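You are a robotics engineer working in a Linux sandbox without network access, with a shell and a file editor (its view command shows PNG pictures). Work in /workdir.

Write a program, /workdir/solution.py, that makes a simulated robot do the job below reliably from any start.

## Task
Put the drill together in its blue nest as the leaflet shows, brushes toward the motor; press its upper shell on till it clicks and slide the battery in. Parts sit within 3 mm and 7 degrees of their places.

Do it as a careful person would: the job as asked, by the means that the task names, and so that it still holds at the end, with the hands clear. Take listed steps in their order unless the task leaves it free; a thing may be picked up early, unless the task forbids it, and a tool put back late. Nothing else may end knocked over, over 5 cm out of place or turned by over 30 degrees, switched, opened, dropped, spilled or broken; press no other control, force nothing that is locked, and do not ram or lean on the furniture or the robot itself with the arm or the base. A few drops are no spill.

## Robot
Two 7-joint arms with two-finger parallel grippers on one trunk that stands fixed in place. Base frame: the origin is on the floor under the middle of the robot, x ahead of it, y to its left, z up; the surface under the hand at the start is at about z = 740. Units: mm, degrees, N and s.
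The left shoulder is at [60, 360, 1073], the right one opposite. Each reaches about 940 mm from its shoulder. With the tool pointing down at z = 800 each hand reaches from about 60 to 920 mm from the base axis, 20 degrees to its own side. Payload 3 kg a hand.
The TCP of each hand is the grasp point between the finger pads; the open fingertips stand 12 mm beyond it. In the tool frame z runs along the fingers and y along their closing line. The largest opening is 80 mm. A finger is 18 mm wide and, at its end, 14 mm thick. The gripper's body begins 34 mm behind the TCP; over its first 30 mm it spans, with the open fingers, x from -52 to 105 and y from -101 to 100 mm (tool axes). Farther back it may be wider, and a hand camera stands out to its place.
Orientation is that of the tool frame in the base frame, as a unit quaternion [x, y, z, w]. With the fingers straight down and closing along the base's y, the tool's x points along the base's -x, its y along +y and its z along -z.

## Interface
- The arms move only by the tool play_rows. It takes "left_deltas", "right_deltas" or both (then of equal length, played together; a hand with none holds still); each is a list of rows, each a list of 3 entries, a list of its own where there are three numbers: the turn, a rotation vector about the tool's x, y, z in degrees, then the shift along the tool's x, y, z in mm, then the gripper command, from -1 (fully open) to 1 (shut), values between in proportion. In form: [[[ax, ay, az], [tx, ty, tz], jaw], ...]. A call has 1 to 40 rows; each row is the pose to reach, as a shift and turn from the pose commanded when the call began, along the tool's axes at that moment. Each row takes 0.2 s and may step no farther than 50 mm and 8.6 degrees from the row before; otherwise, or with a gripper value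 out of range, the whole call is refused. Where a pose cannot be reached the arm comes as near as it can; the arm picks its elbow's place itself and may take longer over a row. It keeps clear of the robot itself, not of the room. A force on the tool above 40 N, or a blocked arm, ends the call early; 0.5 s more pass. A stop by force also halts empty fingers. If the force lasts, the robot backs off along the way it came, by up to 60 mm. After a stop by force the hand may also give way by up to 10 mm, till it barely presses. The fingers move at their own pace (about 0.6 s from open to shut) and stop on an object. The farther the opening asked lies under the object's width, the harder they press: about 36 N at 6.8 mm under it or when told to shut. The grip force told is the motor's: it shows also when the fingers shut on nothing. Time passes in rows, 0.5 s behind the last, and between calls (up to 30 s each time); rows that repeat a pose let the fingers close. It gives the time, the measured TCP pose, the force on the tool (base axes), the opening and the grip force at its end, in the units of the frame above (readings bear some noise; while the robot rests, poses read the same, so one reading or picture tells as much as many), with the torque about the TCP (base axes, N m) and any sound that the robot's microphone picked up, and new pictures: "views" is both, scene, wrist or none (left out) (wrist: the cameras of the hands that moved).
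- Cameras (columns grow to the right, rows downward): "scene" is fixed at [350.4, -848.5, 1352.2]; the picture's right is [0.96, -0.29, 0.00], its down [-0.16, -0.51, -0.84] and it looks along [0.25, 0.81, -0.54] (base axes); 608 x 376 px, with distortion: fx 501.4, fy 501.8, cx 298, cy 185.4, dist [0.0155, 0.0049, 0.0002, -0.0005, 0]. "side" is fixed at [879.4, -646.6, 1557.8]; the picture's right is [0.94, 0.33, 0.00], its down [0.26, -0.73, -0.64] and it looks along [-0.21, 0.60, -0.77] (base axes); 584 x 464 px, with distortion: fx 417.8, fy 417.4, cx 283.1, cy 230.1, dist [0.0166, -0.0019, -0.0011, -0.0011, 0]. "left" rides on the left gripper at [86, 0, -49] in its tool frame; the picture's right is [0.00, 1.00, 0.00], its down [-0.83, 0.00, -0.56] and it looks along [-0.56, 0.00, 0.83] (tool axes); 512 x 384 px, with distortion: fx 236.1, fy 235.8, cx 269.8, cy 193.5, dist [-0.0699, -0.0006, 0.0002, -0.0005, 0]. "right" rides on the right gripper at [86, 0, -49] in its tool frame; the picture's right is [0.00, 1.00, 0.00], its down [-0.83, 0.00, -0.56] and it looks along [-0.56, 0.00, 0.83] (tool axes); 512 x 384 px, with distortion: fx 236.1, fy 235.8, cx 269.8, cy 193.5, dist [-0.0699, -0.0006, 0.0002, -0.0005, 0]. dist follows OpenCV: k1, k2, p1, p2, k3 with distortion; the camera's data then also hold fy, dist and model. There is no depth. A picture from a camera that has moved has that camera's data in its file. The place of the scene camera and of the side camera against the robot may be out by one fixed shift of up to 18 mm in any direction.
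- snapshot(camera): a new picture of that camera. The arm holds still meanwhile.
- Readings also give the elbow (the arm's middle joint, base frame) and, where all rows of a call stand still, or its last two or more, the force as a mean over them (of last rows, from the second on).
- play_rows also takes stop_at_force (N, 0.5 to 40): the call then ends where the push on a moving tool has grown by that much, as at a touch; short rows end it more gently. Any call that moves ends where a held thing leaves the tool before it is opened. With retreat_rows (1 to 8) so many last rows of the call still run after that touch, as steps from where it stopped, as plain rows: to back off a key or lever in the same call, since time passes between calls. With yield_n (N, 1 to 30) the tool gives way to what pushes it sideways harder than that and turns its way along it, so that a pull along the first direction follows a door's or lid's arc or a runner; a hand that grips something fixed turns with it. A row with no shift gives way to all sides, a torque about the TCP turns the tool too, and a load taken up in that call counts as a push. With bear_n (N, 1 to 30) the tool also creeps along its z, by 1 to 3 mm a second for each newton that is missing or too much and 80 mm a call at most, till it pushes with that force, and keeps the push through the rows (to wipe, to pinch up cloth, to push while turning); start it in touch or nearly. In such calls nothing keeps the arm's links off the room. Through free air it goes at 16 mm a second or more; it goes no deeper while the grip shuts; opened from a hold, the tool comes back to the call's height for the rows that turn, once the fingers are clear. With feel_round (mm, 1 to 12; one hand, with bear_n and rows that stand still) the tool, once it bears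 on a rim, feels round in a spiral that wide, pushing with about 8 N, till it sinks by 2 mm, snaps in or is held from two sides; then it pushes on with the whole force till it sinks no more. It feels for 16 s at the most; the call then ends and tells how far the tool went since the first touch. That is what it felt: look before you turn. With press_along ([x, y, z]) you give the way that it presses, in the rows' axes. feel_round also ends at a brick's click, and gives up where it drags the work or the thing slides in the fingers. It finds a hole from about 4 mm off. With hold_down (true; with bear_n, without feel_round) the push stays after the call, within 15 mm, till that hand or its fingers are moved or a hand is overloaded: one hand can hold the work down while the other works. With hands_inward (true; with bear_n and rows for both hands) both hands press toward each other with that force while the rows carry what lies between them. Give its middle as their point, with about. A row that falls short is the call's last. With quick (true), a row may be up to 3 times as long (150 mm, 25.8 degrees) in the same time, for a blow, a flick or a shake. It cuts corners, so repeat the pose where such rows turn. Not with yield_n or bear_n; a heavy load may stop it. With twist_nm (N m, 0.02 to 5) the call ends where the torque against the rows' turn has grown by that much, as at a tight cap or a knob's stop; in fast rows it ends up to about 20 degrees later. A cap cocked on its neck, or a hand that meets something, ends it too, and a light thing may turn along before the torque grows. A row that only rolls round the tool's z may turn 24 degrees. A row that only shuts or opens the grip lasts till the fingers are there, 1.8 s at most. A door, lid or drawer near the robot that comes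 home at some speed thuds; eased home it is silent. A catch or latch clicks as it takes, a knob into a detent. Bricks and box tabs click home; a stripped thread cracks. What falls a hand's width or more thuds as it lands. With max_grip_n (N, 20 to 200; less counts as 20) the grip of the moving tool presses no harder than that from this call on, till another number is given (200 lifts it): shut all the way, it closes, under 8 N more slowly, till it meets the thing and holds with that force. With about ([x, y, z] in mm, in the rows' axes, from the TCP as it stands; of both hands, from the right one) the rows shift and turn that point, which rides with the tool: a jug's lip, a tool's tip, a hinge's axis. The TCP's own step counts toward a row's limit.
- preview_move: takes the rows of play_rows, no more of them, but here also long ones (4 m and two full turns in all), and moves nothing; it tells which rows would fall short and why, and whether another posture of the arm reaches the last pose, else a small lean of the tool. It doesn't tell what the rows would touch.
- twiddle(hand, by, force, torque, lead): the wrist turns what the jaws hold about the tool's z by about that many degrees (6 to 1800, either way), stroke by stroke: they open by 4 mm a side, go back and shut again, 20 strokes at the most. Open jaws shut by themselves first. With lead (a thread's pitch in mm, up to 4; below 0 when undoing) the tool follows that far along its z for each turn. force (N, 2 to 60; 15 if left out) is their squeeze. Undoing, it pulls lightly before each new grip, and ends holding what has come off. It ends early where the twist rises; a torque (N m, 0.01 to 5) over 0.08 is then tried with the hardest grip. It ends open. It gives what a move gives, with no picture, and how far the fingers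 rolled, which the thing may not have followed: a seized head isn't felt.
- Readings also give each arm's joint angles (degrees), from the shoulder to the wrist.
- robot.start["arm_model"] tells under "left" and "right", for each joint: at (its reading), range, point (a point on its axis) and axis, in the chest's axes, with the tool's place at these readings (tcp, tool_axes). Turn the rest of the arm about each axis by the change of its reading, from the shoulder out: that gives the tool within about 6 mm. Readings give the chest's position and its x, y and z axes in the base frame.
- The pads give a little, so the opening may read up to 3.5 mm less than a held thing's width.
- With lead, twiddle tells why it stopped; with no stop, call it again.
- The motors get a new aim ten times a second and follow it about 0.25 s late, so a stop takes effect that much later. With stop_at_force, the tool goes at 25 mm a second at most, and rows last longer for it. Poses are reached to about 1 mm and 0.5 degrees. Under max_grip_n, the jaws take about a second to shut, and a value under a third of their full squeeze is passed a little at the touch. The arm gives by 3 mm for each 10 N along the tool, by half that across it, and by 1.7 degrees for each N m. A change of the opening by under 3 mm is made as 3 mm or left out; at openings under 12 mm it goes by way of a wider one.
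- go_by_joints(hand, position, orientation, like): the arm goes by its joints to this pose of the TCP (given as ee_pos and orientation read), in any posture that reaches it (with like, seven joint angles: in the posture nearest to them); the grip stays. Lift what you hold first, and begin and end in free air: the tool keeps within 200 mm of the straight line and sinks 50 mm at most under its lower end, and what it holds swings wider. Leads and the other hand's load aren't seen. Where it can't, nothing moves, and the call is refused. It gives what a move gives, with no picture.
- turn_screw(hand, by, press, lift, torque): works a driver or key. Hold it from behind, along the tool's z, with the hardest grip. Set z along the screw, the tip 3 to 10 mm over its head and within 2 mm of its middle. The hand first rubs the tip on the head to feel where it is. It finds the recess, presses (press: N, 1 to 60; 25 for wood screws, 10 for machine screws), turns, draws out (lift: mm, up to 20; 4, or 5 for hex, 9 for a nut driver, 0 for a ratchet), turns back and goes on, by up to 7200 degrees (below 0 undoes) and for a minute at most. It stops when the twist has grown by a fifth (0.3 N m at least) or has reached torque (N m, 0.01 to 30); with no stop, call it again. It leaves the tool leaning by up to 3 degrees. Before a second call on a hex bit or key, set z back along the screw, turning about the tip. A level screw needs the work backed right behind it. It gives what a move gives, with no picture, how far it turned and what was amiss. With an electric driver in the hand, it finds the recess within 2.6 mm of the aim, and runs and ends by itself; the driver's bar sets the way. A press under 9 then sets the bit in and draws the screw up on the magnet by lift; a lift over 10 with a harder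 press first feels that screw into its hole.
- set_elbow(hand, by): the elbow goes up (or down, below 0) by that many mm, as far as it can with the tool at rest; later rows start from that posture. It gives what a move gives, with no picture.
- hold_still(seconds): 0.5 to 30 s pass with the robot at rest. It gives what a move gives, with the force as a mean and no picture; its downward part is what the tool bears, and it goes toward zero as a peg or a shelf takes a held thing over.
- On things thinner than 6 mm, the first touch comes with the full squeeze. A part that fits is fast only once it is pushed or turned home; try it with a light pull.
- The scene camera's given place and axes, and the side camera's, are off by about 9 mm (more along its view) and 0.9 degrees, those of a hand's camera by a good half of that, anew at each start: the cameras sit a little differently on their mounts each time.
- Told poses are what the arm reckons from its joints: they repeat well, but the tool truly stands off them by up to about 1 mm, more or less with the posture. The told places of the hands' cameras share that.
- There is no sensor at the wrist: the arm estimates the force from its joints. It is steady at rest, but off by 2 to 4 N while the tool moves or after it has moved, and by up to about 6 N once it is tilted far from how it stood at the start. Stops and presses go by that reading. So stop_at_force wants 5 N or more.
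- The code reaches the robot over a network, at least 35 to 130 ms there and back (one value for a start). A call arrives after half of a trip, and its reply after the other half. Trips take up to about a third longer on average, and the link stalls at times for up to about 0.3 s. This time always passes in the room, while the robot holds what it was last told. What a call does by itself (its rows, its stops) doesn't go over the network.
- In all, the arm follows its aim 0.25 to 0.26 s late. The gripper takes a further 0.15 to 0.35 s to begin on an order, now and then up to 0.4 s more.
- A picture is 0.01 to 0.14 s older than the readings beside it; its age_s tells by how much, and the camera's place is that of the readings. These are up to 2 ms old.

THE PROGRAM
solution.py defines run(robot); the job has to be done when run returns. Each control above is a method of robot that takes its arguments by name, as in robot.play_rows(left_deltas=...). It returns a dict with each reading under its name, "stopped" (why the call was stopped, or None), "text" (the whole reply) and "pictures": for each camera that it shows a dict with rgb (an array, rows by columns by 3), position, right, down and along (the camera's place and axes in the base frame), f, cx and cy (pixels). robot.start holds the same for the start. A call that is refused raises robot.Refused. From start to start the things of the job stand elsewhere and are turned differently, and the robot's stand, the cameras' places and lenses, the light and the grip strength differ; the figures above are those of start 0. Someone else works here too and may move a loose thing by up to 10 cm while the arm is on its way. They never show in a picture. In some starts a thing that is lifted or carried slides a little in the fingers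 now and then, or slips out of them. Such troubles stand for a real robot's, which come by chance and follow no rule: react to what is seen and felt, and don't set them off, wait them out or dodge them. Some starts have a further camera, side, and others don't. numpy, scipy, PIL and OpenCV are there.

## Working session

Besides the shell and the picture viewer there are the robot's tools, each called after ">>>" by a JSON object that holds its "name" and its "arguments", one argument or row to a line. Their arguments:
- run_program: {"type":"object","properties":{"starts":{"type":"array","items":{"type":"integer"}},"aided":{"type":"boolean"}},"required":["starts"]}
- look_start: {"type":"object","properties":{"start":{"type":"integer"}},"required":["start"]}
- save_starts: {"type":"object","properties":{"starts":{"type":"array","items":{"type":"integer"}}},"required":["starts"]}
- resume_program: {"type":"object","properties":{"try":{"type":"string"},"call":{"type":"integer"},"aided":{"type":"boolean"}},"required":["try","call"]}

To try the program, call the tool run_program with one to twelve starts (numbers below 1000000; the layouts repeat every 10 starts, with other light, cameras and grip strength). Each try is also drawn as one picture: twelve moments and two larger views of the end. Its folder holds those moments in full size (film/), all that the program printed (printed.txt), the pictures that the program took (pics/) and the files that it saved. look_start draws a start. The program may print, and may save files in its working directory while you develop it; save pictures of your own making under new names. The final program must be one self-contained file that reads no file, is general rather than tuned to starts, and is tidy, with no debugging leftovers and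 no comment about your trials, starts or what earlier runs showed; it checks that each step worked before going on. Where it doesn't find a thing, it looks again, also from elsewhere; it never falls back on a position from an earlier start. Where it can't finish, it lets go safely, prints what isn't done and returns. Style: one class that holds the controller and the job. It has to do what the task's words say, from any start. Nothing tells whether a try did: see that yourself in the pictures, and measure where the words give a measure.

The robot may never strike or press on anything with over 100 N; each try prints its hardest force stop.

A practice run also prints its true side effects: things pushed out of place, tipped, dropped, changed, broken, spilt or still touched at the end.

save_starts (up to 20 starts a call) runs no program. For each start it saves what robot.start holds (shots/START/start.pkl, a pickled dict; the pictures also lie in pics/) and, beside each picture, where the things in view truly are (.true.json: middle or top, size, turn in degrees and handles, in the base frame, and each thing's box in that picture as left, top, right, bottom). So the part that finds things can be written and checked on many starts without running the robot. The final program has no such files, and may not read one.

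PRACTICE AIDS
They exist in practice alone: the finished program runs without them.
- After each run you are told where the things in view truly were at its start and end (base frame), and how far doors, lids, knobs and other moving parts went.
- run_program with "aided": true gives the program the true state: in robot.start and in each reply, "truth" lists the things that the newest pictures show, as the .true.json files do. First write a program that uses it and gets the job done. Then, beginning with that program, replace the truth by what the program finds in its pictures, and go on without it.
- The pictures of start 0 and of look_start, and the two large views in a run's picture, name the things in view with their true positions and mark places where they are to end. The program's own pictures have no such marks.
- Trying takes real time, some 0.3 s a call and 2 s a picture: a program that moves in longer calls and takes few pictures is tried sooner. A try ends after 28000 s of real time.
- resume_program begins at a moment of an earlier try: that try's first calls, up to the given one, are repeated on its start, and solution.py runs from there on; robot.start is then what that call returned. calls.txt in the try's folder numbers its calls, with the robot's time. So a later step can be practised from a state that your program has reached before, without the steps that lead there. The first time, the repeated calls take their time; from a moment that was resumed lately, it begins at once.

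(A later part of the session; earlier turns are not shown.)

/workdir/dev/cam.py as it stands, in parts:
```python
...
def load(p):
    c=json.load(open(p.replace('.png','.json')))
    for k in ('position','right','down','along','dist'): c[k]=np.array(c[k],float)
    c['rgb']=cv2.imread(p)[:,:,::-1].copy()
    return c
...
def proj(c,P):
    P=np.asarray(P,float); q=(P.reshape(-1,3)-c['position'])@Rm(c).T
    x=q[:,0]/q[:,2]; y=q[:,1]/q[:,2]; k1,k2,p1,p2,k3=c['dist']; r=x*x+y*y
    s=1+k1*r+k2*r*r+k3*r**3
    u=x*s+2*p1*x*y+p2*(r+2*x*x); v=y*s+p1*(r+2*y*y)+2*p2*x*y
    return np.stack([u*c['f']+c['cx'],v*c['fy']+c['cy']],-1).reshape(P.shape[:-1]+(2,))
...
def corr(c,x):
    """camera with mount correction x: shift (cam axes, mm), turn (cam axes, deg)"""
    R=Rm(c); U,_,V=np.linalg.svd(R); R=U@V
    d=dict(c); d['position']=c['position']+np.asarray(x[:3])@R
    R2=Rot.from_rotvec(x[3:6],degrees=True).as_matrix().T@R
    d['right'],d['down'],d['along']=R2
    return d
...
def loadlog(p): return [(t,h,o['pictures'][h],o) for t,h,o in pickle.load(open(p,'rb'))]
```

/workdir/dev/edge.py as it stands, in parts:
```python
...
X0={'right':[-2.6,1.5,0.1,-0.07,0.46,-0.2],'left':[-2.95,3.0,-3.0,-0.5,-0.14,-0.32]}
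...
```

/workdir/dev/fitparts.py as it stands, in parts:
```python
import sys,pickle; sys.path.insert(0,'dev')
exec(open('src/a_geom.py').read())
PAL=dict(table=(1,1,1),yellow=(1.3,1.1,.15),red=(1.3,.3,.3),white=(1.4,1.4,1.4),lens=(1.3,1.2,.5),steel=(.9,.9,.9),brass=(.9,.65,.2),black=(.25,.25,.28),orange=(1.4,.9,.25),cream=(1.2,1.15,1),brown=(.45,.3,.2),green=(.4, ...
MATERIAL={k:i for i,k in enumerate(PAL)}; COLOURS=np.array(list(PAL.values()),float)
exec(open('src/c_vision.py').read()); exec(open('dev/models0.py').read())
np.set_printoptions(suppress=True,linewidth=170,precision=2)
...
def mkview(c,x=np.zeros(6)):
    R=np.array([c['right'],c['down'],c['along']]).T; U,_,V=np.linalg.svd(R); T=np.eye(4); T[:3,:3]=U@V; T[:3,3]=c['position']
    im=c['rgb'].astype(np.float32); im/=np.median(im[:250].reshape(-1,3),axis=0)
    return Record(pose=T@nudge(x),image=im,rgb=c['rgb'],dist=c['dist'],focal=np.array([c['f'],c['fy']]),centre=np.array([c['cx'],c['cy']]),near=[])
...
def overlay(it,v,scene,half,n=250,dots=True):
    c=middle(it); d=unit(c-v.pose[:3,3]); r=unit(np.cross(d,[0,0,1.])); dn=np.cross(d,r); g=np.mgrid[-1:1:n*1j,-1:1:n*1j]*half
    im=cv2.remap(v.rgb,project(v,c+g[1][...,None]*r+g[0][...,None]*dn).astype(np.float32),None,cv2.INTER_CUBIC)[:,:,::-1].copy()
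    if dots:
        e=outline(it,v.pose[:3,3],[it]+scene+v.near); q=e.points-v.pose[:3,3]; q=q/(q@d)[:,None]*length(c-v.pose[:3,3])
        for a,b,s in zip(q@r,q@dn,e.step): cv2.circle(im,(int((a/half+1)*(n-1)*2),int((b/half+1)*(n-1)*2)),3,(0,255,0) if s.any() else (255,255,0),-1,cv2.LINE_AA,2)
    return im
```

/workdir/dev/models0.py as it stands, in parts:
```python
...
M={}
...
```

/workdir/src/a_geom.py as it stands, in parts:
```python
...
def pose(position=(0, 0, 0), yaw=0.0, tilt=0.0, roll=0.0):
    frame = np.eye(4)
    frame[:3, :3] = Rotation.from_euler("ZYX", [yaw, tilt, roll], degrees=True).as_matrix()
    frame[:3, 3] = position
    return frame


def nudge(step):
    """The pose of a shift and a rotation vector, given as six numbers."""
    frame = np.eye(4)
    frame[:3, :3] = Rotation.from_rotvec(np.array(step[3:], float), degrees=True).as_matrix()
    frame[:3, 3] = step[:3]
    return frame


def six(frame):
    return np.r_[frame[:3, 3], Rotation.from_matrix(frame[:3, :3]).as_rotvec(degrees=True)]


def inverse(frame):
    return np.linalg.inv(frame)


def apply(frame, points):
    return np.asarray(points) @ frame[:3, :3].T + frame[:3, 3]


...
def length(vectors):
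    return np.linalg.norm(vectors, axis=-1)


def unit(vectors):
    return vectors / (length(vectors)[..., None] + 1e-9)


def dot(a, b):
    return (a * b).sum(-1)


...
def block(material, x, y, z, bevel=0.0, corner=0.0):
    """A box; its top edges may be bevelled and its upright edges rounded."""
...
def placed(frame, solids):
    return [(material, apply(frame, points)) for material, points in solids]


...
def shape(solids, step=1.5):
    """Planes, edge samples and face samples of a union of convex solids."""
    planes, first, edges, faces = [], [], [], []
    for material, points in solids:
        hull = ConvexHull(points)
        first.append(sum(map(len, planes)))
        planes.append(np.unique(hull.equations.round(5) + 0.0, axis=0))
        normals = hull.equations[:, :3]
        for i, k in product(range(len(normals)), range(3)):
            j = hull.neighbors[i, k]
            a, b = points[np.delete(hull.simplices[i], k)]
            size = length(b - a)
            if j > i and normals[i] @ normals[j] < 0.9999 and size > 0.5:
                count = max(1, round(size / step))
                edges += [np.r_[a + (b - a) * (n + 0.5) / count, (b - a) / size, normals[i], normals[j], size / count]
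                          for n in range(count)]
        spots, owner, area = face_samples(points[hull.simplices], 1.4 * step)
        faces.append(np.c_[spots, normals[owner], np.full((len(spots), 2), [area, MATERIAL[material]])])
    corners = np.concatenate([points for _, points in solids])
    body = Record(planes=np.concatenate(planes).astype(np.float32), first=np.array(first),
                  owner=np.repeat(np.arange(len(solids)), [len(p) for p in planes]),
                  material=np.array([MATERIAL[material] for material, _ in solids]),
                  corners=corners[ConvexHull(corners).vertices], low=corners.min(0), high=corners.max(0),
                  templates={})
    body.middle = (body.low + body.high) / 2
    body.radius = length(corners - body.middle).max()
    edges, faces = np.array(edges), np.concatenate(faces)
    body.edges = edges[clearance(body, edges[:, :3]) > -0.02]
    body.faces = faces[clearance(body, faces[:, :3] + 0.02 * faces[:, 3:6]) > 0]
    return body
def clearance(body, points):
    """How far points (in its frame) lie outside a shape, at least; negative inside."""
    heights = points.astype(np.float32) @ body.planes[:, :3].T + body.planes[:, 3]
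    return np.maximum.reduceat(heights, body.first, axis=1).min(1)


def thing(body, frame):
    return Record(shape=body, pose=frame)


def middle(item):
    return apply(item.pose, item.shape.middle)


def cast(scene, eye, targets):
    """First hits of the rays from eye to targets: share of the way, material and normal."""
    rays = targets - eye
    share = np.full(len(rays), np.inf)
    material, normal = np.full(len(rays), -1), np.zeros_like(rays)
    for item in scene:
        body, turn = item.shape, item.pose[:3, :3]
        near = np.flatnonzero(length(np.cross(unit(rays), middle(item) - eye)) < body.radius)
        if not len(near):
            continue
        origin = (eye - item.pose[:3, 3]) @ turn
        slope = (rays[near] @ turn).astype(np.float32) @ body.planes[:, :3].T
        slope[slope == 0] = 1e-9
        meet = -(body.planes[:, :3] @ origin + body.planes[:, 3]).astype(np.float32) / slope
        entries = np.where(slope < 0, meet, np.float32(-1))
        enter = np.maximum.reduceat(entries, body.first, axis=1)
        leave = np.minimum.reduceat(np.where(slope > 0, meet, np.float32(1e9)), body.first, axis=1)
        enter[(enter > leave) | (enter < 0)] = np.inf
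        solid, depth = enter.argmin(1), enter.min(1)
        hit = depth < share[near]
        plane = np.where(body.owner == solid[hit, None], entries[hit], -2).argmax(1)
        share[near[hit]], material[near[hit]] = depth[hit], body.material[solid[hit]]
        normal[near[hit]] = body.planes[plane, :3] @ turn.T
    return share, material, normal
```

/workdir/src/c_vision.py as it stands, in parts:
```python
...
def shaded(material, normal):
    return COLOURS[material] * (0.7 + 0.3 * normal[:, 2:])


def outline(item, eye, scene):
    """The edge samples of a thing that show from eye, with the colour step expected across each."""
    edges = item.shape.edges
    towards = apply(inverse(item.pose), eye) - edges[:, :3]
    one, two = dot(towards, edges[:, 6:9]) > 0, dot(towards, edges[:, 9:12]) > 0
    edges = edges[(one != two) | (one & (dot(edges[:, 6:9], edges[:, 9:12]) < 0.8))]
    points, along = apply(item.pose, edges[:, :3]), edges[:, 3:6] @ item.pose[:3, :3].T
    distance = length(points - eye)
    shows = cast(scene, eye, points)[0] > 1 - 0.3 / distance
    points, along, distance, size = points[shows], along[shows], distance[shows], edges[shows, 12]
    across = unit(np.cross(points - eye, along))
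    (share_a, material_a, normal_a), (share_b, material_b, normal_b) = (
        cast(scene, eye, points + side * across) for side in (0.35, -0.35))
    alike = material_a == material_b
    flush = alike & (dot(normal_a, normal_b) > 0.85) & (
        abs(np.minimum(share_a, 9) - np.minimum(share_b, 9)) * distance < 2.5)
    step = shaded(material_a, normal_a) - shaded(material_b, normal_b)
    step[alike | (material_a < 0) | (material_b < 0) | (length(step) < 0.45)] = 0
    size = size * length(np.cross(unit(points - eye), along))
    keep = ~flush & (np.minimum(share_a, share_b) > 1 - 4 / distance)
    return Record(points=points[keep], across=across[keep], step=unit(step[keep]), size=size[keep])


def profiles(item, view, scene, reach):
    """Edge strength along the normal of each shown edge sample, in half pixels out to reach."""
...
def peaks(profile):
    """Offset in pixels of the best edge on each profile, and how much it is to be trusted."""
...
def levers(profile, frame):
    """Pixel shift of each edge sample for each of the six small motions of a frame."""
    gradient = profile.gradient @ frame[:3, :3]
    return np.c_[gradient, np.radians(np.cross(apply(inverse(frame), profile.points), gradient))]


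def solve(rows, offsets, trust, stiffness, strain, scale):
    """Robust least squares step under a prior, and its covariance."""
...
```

```bash
cd /workdir; cat > dev/t7.py <<'E'
from edge import *
cs=pickle.load(open('dev/shellcams.pkl','rb'))
L=loadlog('runs/005_start0/log.pkl')
c=corr(L[1][2],X0['right'])
best=[]
for i,c in enumerate(cs): print(i,c['position'],c['along'])
ims=[cv2.convertScaleAbs(cv2.resize(cs[i]['rgb'][:280,40:490,::-1],None,fx=1.7,fy=1.7,interpolation=cv2.INTER_CUBIC),alpha=1.5) for i in (1,7,13,16,19,22)]
cv2.imwrite('pics/m.png',np.vstack([np.hstack(ims[i:i+2]) for i in (0,2,4)]))
E
python3 dev/t7.py | head -0
```

```text
Exception ignored on flushing sys.stdout:
BrokenPipeError: [Errno 32] Broken pipe
```

View /workdir/pics/m.png

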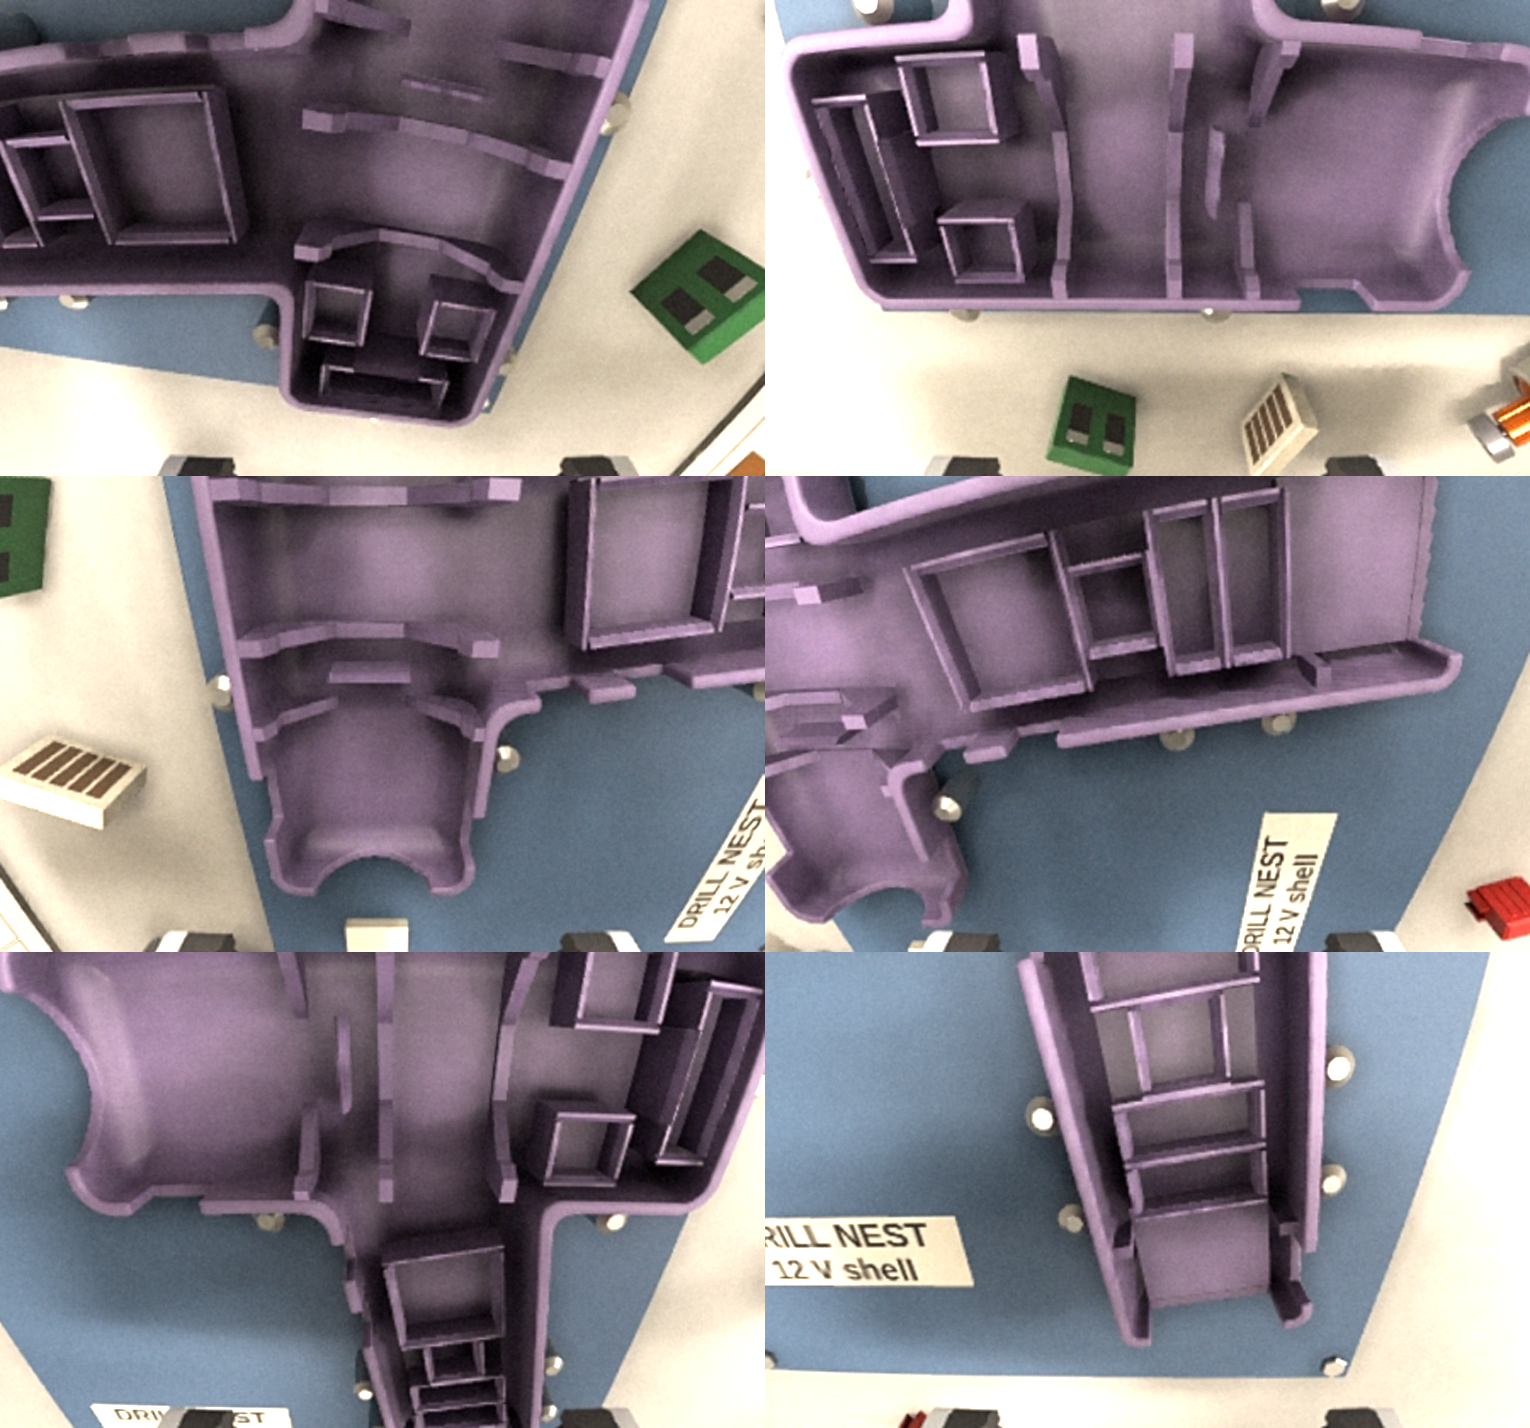

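```bash
cd /workdir; cat >> dev/models0.py <<'E'
def wall(x,y,top,low=9):
    return [block('shade',x,y,(low,top-.3)),block('rim',x,y,(top-.3,top))]
def pocket(x,y,a,b,top,t):
    return [s for side in (-1,1) for s in wall((x+side*a,x+side*(a-t)),(y-b,y+b),top)+wall((x-a+t,x+a-t),(y+side*b,y+side*(b-t)),top)]
def bend(x,y,a0,a1,r0,r1,top=30):
    arc=[(x+r*np.cos(a),y+r*np.sin(a)) for r,n in((r1,5),(r0,2)) for a in np.radians(np.linspace(a0,a1,n))]
    return [(m,np.array([(*p,z) for p in arc for z in zs])) for m,zs in(('shade',(12,top-.3)),('rim',(top-.3,top)))]
def lower(g):
    o,i=g.hw,g.hw-g.t; e=g.hl-7; Z=g.Z
    S=[block('shade',g.hl-3,o-3,(6,9))]
    for x,top in (((-e,g.r0),Z),((g.r0,g.r1),g.nz),((g.r1,e),Z)): S+=wall(x,(i,o),top,12)
    for x,top in (((-e,g.w0),Z),((g.w0,g.w1),g.nz),((g.w1,-19),Z),((36,e),Z)): S+=wall(x,(-i,-o),top,12)
    S+=wall((g.hl-g.t,g.hl),o-7,Z,12)
    for s in(-1,1):
        S+=wall((-g.hl,g.t-g.hl),(s*g.fo,s*(o-7)),Z,12)
        S+=bend(e,s*(o-7),0,s*90,7-g.t,7,Z)+bend(-e,s*(o-7),180,180-s*90,7-g.t,7,Z)
        S+=pocket(g.bu,s*g.bv,g.ba,g.bb,g.bz,g.pt)
        for u,v in((g.u1,g.v1),(g.u2,g.v2),(g.u3,g.v2)): S+=wall((u-g.rw,u+g.rw),(s*v,s*i),Z-.05)
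    S+=pocket(g.fu,0,g.fa,g.fb,g.fz,g.pt)
    o,i=g.gw,g.gw-g.t; H=[block('shade',o-3,(g.e+2,-20),(6,9.05))]
    for y,top in (((-30,g.y0),Z),((g.y0,g.y1),g.nz),((g.y1,g.s0),Z),((g.s0,g.s1),g.sz),((g.s1,g.e+7),Z)): H+=wall((-o,-i),y,top,12)
    for y,top in (((-38,g.c0),Z),((g.c0,g.c1),g.nz)): H+=wall((i,o),y,top,12)
    for s in(-1,1): H+=bend(s*(o-7),g.e+7,-90+s*90,-90+s*3,7-g.t,7,Z)+wall((s*g.sa,s*i),(g.sb0,g.sb1),g.stz)
    H+=pocket(0,g.tb,g.ta,g.ta,g.tz,g.pt)+pocket(0,g.cb,g.ca,g.ca,g.cz,g.pt)+pocket(0,g.gb,g.ga,g.gh,g.gz,g.pt)+pocket(0,g.mb,g.ga,g.mh,g.mz,g.pt)
    return S+placed(pose((g.hu,0,0),g.ha),H)
M['lower']=(dict(hl=70.9,hw=27.8,t=2.85,Z=30,nz=19,r0=-49.8,r1=-32,w0=-59,w1=-43,fo=16.5,bu=41,bv=15.5,ba=8.4,bb=7.9,bz=25.2,pt=1.2,u1=-20.5,u2=-2.5,u3=23.5,v1=22.7,v2=20.3,rw=1.5,fu=62,fa=5.44,fb=17.33,fz=26.5,gw=25,e=-150,y0=-32.4,y1=-42.3,s0=-52.3,s1=-64.4,sz=19,c0=-127.9,c1=-143,sa=17,sb0=-121.3,sb1=-124.3,stz=29,tb=-58.4,ta=15.4,tz=23.3,cb=-82,ca=8.9,cz=23.35,gb=-97.1,ga=15.4,gh=6.4,gz=23.4,mb=-109.8,mh=6.6,mz=23.45,hu=4,ha=10),lower)
E
sed -i 's/pad=(.3,.3,.3))/pad=(.3,.3,.3),rim=(.85,.68,1.),shade=(.45,.35,.52))/' dev/fitparts.py
cat >> dev/fitparts.py <<'E'
def bind(solids,P):
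    """vertex pairs and shares of edge points"""
    V=np.concatenate([p for _,p in solids]); pairs=[];o=0
    for _,p in solids:
        h=ConvexHull(p); n=h.equations[:,:3]
        for i,k in product(range(len(n)),range(3)):
            j=h.neighbors[i,k]
            if j>i and n[i]@n[j]<.9999: pairs.append(np.delete(h.simplices[i],k)+o)
        o+=len(p)
    pairs=np.array(pairs); a=V[pairs[:,0]]; d=V[pairs[:,1]]-a; I=[];T=[]
    for Q in np.array_split(P,len(P)//300+1):
        t=np.clip(dot(Q[:,None]-a,d)/(dot(d,d)+1e-9),0,1); e=length(a+t[...,None]*d-Q[:,None]); k=e.argmin(1); I.append(pairs[k]); T.append(t[np.arange(len(k)),k])
    return np.concatenate(I),np.concatenate(T)
def fitdims(name,groups,step=1.5,reaches=(5,4,3,2,2,1.5,1.5),sig=1.,fixed=(),scene=None,jit=.3):
    G,fn=M[name]; keys=list(G); x0=np.array([G[k] for k in keys],float); x=x0.copy(); n=len(x)
    mk=lambda x:fn(Record(**dict(zip(keys,x)))); verts=lambda x:np.concatenate([p for _,p in mk(x)])
    nv=sum(len(vs) for _,vs in groups); N=n+6*len(groups)+3*nv; J=np.zeros((nv,3))
    stiff=1/np.r_[[1e-3 if k in fixed else sig for k in keys],np.tile([5,5,.2,.01,.01,5],len(groups)),np.full(3*nv,jit)]**2
    for reach in reaches:
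        S=mk(x); body=shape(S,step); V=verts(x); dV=np.stack([(verts(x+1e-3*e)-V)/1e-3 for e in np.eye(n)],-1)
        rows=[];O=[];k=0
        for gi,(it,vs) in enumerate(groups):
            it.shape=body
            for v in vs:
                p=profiles(it,v,[it]+(scene or [table]),reach)
                if p:
                    I,T=bind(S,apply(inverse(it.pose),p.points)); dP=dV[I[:,0]]*(1-T)[:,None,None]+dV[I[:,1]]*T[:,None,None]
                    R=np.zeros((len(T),N)); L=levers(p,it.pose); R[:,:n]=(L[:,:3,None]*dP).sum(1); R[:,n+6*gi:n+6*gi+6]=L
                    c=n+6*len(groups)+3*k; R[:,c:c+3]=-p.gradient; rows.append(R); O.append(peaks(p))
                k+=1
        rows=np.concatenate(rows); o,t=np.concatenate(O,1)
        strain=np.r_[x-x0,np.concatenate([[0,0,it.pose[2,3]-740,0,0,0] for it,_ in groups]),J.ravel()]
        st,cov=solve(rows,o,t,stiff,strain,reach/4); x+=st[:n]; k=0
        for gi,(it,vs) in enumerate(groups):
            it.pose=it.pose@nudge(st[n+6*gi:n+6*gi+6])
            for v in vs: c=n+6*len(groups)+3*k; v.pose[:3,3]+=st[c:c+3]; J[k]+=st[c:c+3]; k+=1
    sd=np.sqrt(np.diag(cov)); body=shape(mk(x),step)
    for it,_ in groups: it.shape=body
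    print(name,'res %.2f'%np.median(abs(o-rows@st)[t>.3]),'jit',J.std(0),' '.join(f'{k}={a:.2f}'+('?' if s>.25 else '') for k,a,s in zip(keys,x,sd)))
    return dict(zip(keys,x))
def build(name,G=None,step=1.5): return shape(M[name][1](Record(**(G or M[name][0]))),step)
plate=shape([block('plate',116.5,115,(0,6)),block('cream',(-75,-50.8),(14.2,98.2),(5,7)),block('white',(60.8,84.8),(83,97),(5,11))],4)
def calib(cs,low,centre,x=np.zeros(6),reaches=(14,10,7,5,3,2,2,1.5),show=0):
    it=thing(plate,pose((centre[0]-11.5,centre[1]+29,740))); sh=thing(low,pose((centre[0]+61.5,centre[1],740),-90))
    for reach in reaches:
        rows=[];O=[]
        for c in cs:
            v=mkview(c,x)
            for k,t in enumerate((it,sh)):
                p=profiles(t,v,[it,sh,table],reach)
                if not p: continue
                o=np.array(peaks(p)); o[1]*=cam.proj(c,p.points)[:,1]<255; L=levers(p,t.pose)
                rows.append(np.c_[-levers(p,v.pose),L*(k==0),L*(k==1)]); O.append(o)
        rows=np.concatenate(rows); o,t=np.concatenate(O,1)
        st,cov=solve(rows,o,t,1/np.array([5,5,5,1,1,1]+[5,5,.01,.01,.01,.3]*2)**2,np.r_[x,np.zeros(12)],reach/4)
        x=six(nudge(x)@nudge(st[:6])); it.pose=it.pose@nudge(st[6:12]); sh.pose=sh.pose@nudge(st[12:])
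    print(x,six(it.pose)[[0,1,5]],six(sh.pose)[[0,1,5]],'%.2f'%np.median(abs(o-rows@st)[t>.5]))
    return x,it,sh
E
cat > dev/t8.py <<'E'
exec(open('dev/fitparts.py').read())
LL={r:cam.loadlog(f'runs/{r}/log.pkl') for r in ('005_start0','006_start2')}
low=build('lower',step=3); print(len(low.planes),len(low.edges))
X={}
for r,L in LL.items():
  for h in ('right','left'):
    cs=[c for t,hh,c,o in L if hh==h and t=='calib']
    X[r,h],it,sh=calib(cs,low,(637,-84))
    if r=='005_start0' and h=='right': keep=it,sh
pickle.dump(X,open('dev/X.pkl','wb'))
it,sh=keep; vs=[mkview(c,X['005_start0','right']) for t,h,c,o in LL['005_start0'][7:31]]
G=fitdims('lower',[(sh,vs)],2,(3,2,2,1.5,1.5),fixed=('Z',),scene=[it,table]); print(six(sh.pose))
pickle.dump(G,open('dev/lower.pkl','wb'))
ims=[overlay(thing(sh.shape,sh.pose),vs[i],[it,table],100,750) for i in (7,16)]
cv2.imwrite('pics/m.png',np.hstack(ims))
E
time python3 dev/t8.py
```

```text
756 4817
[ 1.91  1.36 -0.26 -0.17 -1.64  2.88] [627.44 -54.45  -3.71] [698.35 -87.43 -93.63] 0.33
[-3.22  2.26 -2.79 -0.72 -0.01 -0.55] [626.23 -54.11   0.27] [699.26 -82.09 -89.6 ] 0.33
[ 2.8   1.22 -7.38  0.07 -1.36  1.79] [626.62 -56.55  -1.82] [698.61 -87.13 -91.65] 0.35
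[-4.96  0.71 -5.5  -0.37  0.34 -0.77] [627.33 -54.2    0.39] [700.52 -82.3  -89.44] 0.33
lower res 0.38 jit [0.5  0.49 0.75] hl=70.69 hw=28.04 t=2.94 Z=30.00 nz=19.14 r0=-49.84 r1=-32.02 w0=-59.07 w1=-42.98 fo=16.28 bu=40.56 bv=15.54 ba=8.49 bb=8.02 bz=25.42 pt=1.06 u1=-21.06 u2=-2.89 u3=23.09 v1=22.76 v2=20.31 rw=1.65 fu=61.84 fa=5.76 fb=17.46 fz=26.73 gw=24.97 e=-149.92 y0=-32.34 y1=-42.30 s0=-52.65 s1=-64.67 sz=19.51 c0=-127.53 c1=-143.06? sa=17.15 sb0=-121.65 sb1=-124.72 stz=28.05 tb=-58.12 ta=15.59 tz=23.26 cb=-81.72 ca=9.07 cz=23.37 gb=-97.00 ga=15.59 gh=6.84 gz=23.33 mb=-110.35 mh=6.36 mz=23.41 hu=3.70 ha=9.95
[698.64 -87.64 739.94   0.16   0.26 -93.64]
real	3m12.694s
user	4m27.765s
sys	0m26.817s
```

```bash
cd /workdir; python3 - <<'E'
s=open('src/a_geom.py').read()
i=s.index('def cast(')
s=s[:i]+'''def cast(scene, eye, targets):
    """First hits of the rays from eye to targets: share of the way, material and normal."""
    rays = targets - eye
    ways = unit(rays)
    share = np.full(len(rays), np.inf)
    material, normal = np.full(len(rays), -1), np.zeros_like(rays)
    for item in scene:
        body, turn = item.shape, item.pose[:3, :3]
        origin = (eye - item.pose[:3, 3]) @ turn
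        spheres = body.spheres[:, :3] - origin
        least = np.sqrt(np.maximum(dot(spheres, spheres) - body.spheres[:, 3] ** 2, 0))
        ray, solid = np.nonzero(ways @ (turn @ spheres.T) >= np.where(least > 0, least, -np.inf))
        if not len(ray):
            continue
        counts = body.count[solid]
        first = np.cumsum(counts) - counts
        plane = np.arange(counts.sum()) + np.repeat(body.first[solid] - first, counts)
        slope = np.einsum("ij,ij->i", np.repeat((rays @ turn)[ray], counts, 0), body.planes[plane, :3])
        meet = -(body.planes[:, :3] @ origin + body.planes[:, 3])[plane] / np.where(slope == 0, 1e-9, slope)
        entries = np.where(slope < 0, meet, -1)
        enter = np.maximum.reduceat(entries, first)
        face = np.maximum.reduceat(plane * (entries == np.repeat(enter, counts)), first)
        hits = np.flatnonzero((enter > 0) & (enter < share[ray])
                              & (enter < np.minimum.reduceat(np.where(slope < 0, 1e9, meet), first)))
        hits = hits[np.argsort(-enter[hits])]
        share[ray[hits]], material[ray[hits]] = enter[hits], body.material[solid[hits]]
        normal[ray[hits]] = body.planes[face[hits], :3] @ turn.T
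    return share, material, normal

'''
s=s.replace('''planes, first, edges, faces = [], [], [], []''','''planes, spheres, edges, faces = [], [], [], []''')
s=s.replace('''        first.append(sum(map(len, planes)))
''','''        centre = (points.min(0) + points.max(0)) / 2
        spheres.append([*centre, length(points - centre).max()])
''')
s=s.replace('''    body = Record(planes=np.concatenate(planes).astype(np.float32), first=np.array(first),
                  owner=np.repeat(np.arange(len(solids)), [len(p) for p in planes]),
''','''    counts = np.array([len(p) for p in planes])
    body = Record(planes=np.concatenate(planes), count=counts, first=np.cumsum(counts) - counts,
                  spheres=np.array(spheres),
''')
s=s.replace("points.astype(np.float32) @ body.planes","points @ body.planes").replace("size > 0.5:","size > 0.4 * step:")
open('src/a_geom.py','w').write(s)
s=open('src/c_vision.py').read()
s=s.replace("return COLOURS[material] * (0.7 + 0.3 * normal[:, 2:])","return COLOURS[material, :3] * (1 - COLOURS[material, 3:4] * (1 - normal[:, 2:]))")
s=s.replace("step[alike | (material_a < 0) | (material_b < 0) | (length(step) < 0.45)] = 0","step[(material_a < 0) | (material_b < 0) | (length(step) < 0.55)] = 0")
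open('src/c_vision.py','w').write(s)
s=open('dev/fitparts.py').read()
s=s.replace("COLOURS=np.array(list(PAL.values()),float)","COLOURS=np.array([(*c,.6 if k=='rim' else .2) for k,c in PAL.items()])")
s=s.replace("shade=(.45,.35,.52)","shade=(.4,.32,.48)")
s=s.replace("def bind(","""_shape=shape
def shape(S,step=1.5):
    b=_shape(S,step)
    if any(m=='rim' for m,_ in S): b.edges=b.edges[(b.edges[:,[8,11]].max(1)>.9)&(b.edges[:,2]>15)]
    return b
def bind(""")
open('dev/fitparts.py','w').write(s)
s=open('dev/models0.py').read()
s=s.replace("[block('shade',x,y,(low,top-.3)),block('rim',x,y,(top-.3,top))]","[block('rim',x,y,(low,top))]").replace("(('shade',(12,top-.3)),('rim',(top-.3,top)))","(('rim',(12,top)),)")
open('dev/models0.py','w').write(s)
s=open('dev/t8.py').read()
s=s.replace("if hh==h and t=='calib']","if hh==h and t in('calib','x','shell') and c['position'][2]>840 and np.hypot(*(c['position'][:2]+c['along'][:2]*150-[620,-50]))<200]; print(len(cs))")
open('dev/t8.py','w').write(s)
E
export OMP_NUM_THREADS=1 OPENBLAS_NUM_THREADS=1; time python3 dev/t8.py
```

```text
384 799
37
[-2.55  1.36 -0.2  -0.16  0.47 -0.2 ] [625.56 -55.19   0.04] [698.54 -83.59 -89.89] 0.37
13
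[-2.96  2.57 -2.77 -0.66 -0.18 -0.22] [626.05 -54.43  -0.11] [698.83 -82.93 -90.01] 0.38
10
[ 0.55  1.06 -7.62  0.04 -0.35  0.34] [626.19 -56.31  -0.08] [699.36 -84.77 -89.94] 0.31
10
[-4.54  0.93 -5.5  -0.31  0.13 -0.46] [627.22 -54.41   0.01] [700.21 -83.04 -89.85] 0.32
lower res 0.26 jit [0.14 0.09 0.16] hl=70.90 hw=27.99 t=3.02 Z=30.00 nz=19.22 r0=-50.00 r1=-32.02 w0=-59.02 w1=-43.07 fo=16.47 bu=40.90 bv=15.48 ba=8.51 bb=7.99 bz=25.41 pt=1.08 u1=-20.59 u2=-2.62 u3=23.39 v1=22.85 v2=20.33 rw=1.66 fu=61.80 fa=5.45 fb=17.50 fz=26.64 gw=24.98 e=-151.26 y0=-32.46 y1=-42.41 s0=-52.43 s1=-64.37 sz=19.30 c0=-127.79 c1=-142.97 sa=17.40 sb0=-121.22 sb1=-124.54 stz=26.35 tb=-58.43 ta=15.51 tz=23.38 cb=-81.89 ca=9.02 cz=23.36 gb=-97.15 ga=15.50 gh=6.76 gz=23.37 mb=-109.86 mh=7.00 mz=23.40 hu=3.98 ha=9.98
[698.58 -83.73 739.79  -0.02   0.18 -89.94]
real	0m40.093s
user	0m37.435s
sys	0m2.590s
```

View /workdir/pics/m.png

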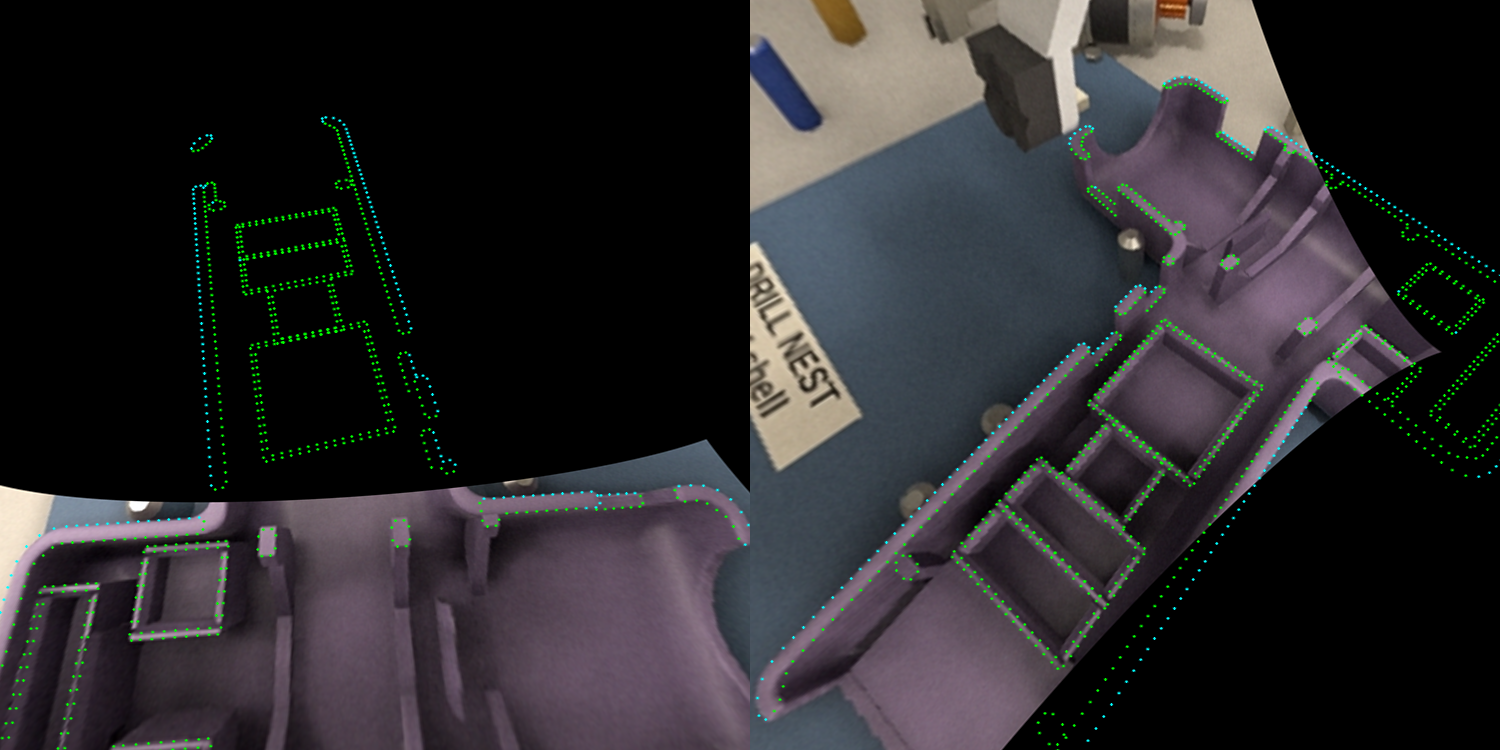

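```bash
cd /workdir; cat > dev/t9.py <<'E'
exec(open('dev/fitparts.py').read())
LL={r:cam.loadlog(f'runs/{r}/log.pkl') for r in ('005_start0','006_start2')}; X=pickle.load(open('dev/X.pkl','rb'))
import os
D=pickle.load(open('dev/dims.pkl','rb')) if os.path.exists('dev/dims.pkl') else {}
ims=[]
for name in sys.argv[1:] or [k for k in M if k!='lower']:
    groups=[]; body=build(name)
    for r,L in LL.items():
        vs=[(mkview(c,X[r,h]),o,c) for t,h,c,o in L if t==name]
        if not vs: continue
        p=np.mean([v.pose[:3,3] for v,_,_ in vs],0)
        tr=min([t for _,o,_ in vs[-3:] for t in o['truth'] if t['name']==name],key=lambda t:length(np.array(t['centre'])-p))
        T=pose((*tr['centre'][:2],740),tr['yaw'])@pose((*-body.middle[:2],0))
        vs=[v for v,_,_ in vs]
        for v in vs:
            tool=v.pose@inverse(pose((85.8,0,-48.7))@np.array([[0,-.827,-.562,0],[1,0,0,0],[0,-.562,.827,0],[0,0,0,1]]))
        groups.append((thing(body,T),vs))
    big=name.startswith(('upper','gear'))
    D[name]=fitdims(name,groups,3 if big else 1.2,reaches=(8,6,4,3,2,2,1.5) if body.radius>30 else (4,3,2,2,1.5,1.5),sig=2 if body.radius>30 else 1)
    b=groups[0][0].shape; print('   size',b.high-b.low,'mid',b.middle)
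    it,vs=groups[-1]
    ims+=[overlay(it,vs[i],[table],b.radius*1.05) for i in ((len(vs)-2,len(vs)-4,1))]
pickle.dump(D,open('dev/dims.pkl','wb'))
ims+=[ims[0]*0]*(-len(ims)%6)
cv2.imwrite('pics/m2.png',np.vstack([np.hstack(ims[i:i+6]) for i in range(0,len(ims),6)]))
E
export OMP_NUM_THREADS=1 OPENBLAS_NUM_THREADS=1; time python3 dev/t9.py
```

```text
yellow reversing lever res 0.26 jit [0.15 0.17 0.15] yi=-4.33 H=19.55 b=-0.00 fh=9.39 s=1.94 fo=4.19 L=4.52 yo=11.35 F=7.40
   size [14.79 15.68 19.56] mid [0.   3.51 9.78]
red speed slide res 0.22 jit [0.18 0.2  0.09] yi=-4.37 H=20.50 b=1.19 fh=8.72 s=2.10 fo=4.35 L=8.57 yo=6.51 F=11.54 r0=6.14? r1=15.83? rx=4.06 rw=-0.06 rt=0.57
   size [23.08 11.45 20.5 ] mid [ 0.    1.36 10.25]
white work light res 0.26 jit [0.25 0.27 0.22] yi=-4.54 H=19.43 b=-0.02 fh=9.47? s=1.82 fo=4.39 L=7.67 yo=6.68 F=10.42 lz=12.78? lr=4.88 lt=0.69
   size [20.83 11.91 19.45] mid [0.   1.41 9.72]
belt clip res 0.25 jit [0.22 0.2  0.14] yi=-4.48 H=19.68 b=-0.01 fh=9.52 s=1.93 fo=4.15 L=7.02 yo=7.55 F=9.85 tx=-29.75 ty0=5.57 ty1=7.43 tz0=7.06 tz1=19.45 tx1=7.00?
   size [39.6  12.03 19.69] mid [-9.95  1.54  9.84]
brass brush holder res 0.30 jit [0.19 0.23 0.12] a=6.07 c=5.49 H=22.90 b=0.08 cw=2.87 cy=5.67 z0=5.52 z1=14.99 mw=2.87 m0=-0.88 m1=5.18
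   size [12.15 11.15 23.  ] mid [ 0.    0.09 11.5 ]
trigger switch res 0.24 jit [0.25 0.29 0.18] a=12.91 c=12.90 H=30.70 b=-0.01 sw=5.58 s0=9.73 s1=20.69 x0=-37.26 x1=-26.60 bw=12.98 z0=8.43 z1=24.53
   size [50.18 25.97 30.7 ] mid [-12.17   0.    15.35]
dust filter res 0.26 jit [0.39 0.43 0.2 ] a=3.49 c=15.18 H=22.42 b=-0.05 p=5.06 w=1.84 z0=0.69 z1=22.43 t=0.06
   size [ 7.08 30.36 22.46] mid [ 0.    0.   11.23]
green control board res 0.30 jit [0.23 0.2  0.22] a=12.91 c=4.00 H=31.58 b=0.06 x0=2.65 x1=9.36 z0=12.70 z1=24.29 z2=29.00 t=0.52
   size [25.81  9.05 31.58] mid [ 0.    0.   15.79]
grey terminal block res 0.30 jit [0.24 0.12 0.14] a=13.08 c=4.42 H=29.14 b=0.01 x0=4.59 x1=9.52 z0=11.92? t=0.12
   size [26.16  9.09 29.26] mid [ 0.    0.   14.63]
blue capacitor res 0.22 jit [0.32 0.32 0.09] r=6.53 H=28.69 r2=5.19
   size [13.05 13.05 28.79] mid [ 0.   0.  14.4]
drill motor res 0.29 jit [0.24 0.19 0.32] r=17.72 h=18.30 x0=-21.34? x1=20.96? b0=-9.15? b1=8.66? cr=6.59 c1=35.23? g0=36.46? g1=43.80? gr=8.35 n=-23.61? nr=3.89 wr=14.88
   size [67.4  35.63 35.63] mid [10.09  0.   18.3 ]
gear unit with chuck res 0.34 jit [0.13 0.16 0.19] h=20.79 r=20.65 x1=61.83? x2=18.80? x3=14.14? nr=16.04 c1=3.78? c0=-20.80? cr=19.99 k1=-22.00? k0=-51.91? kr=18.68 t0=-57.05? tr=10.59 e=-63.35? hr=5.53
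   size [125.28  41.29  41.29] mid [-0.71  0.   20.79]
drill battery res 0.15 jit [0.26 0.19 0.17] a=24.80 y0=-36.22? y1=-1.01? H=47.06 r=5.09 tw=16.98 t1=29.50? z0=8.09 z1=38.16 lw=16.88 l0=-28.66? l1=-8.93? g0=3.87 g1=10.18 gy0=17.49? gy1=26.81?
   size [49.6  65.72 47.16] mid [ 0.   -3.36 23.58]
upper drill shell res 0.19 jit [0.14 0.23 0.15] hl=70.93 hw=27.96 H=23.59 r=11.72 rc=7.10 gw=24.89 e=-151.05 sw=10.87 s0=-138.01 s1=-49.45 l0=-45.08 l1=-2.11 lw=9.87 v0=35.99 vp=5.96 vw=1.13 vh=11.84
   size [141.85 179.8   23.69] mid [  0.   -61.94  11.84]
real	0m37.565s
user	0m36.272s
sys	0m1.276s
```

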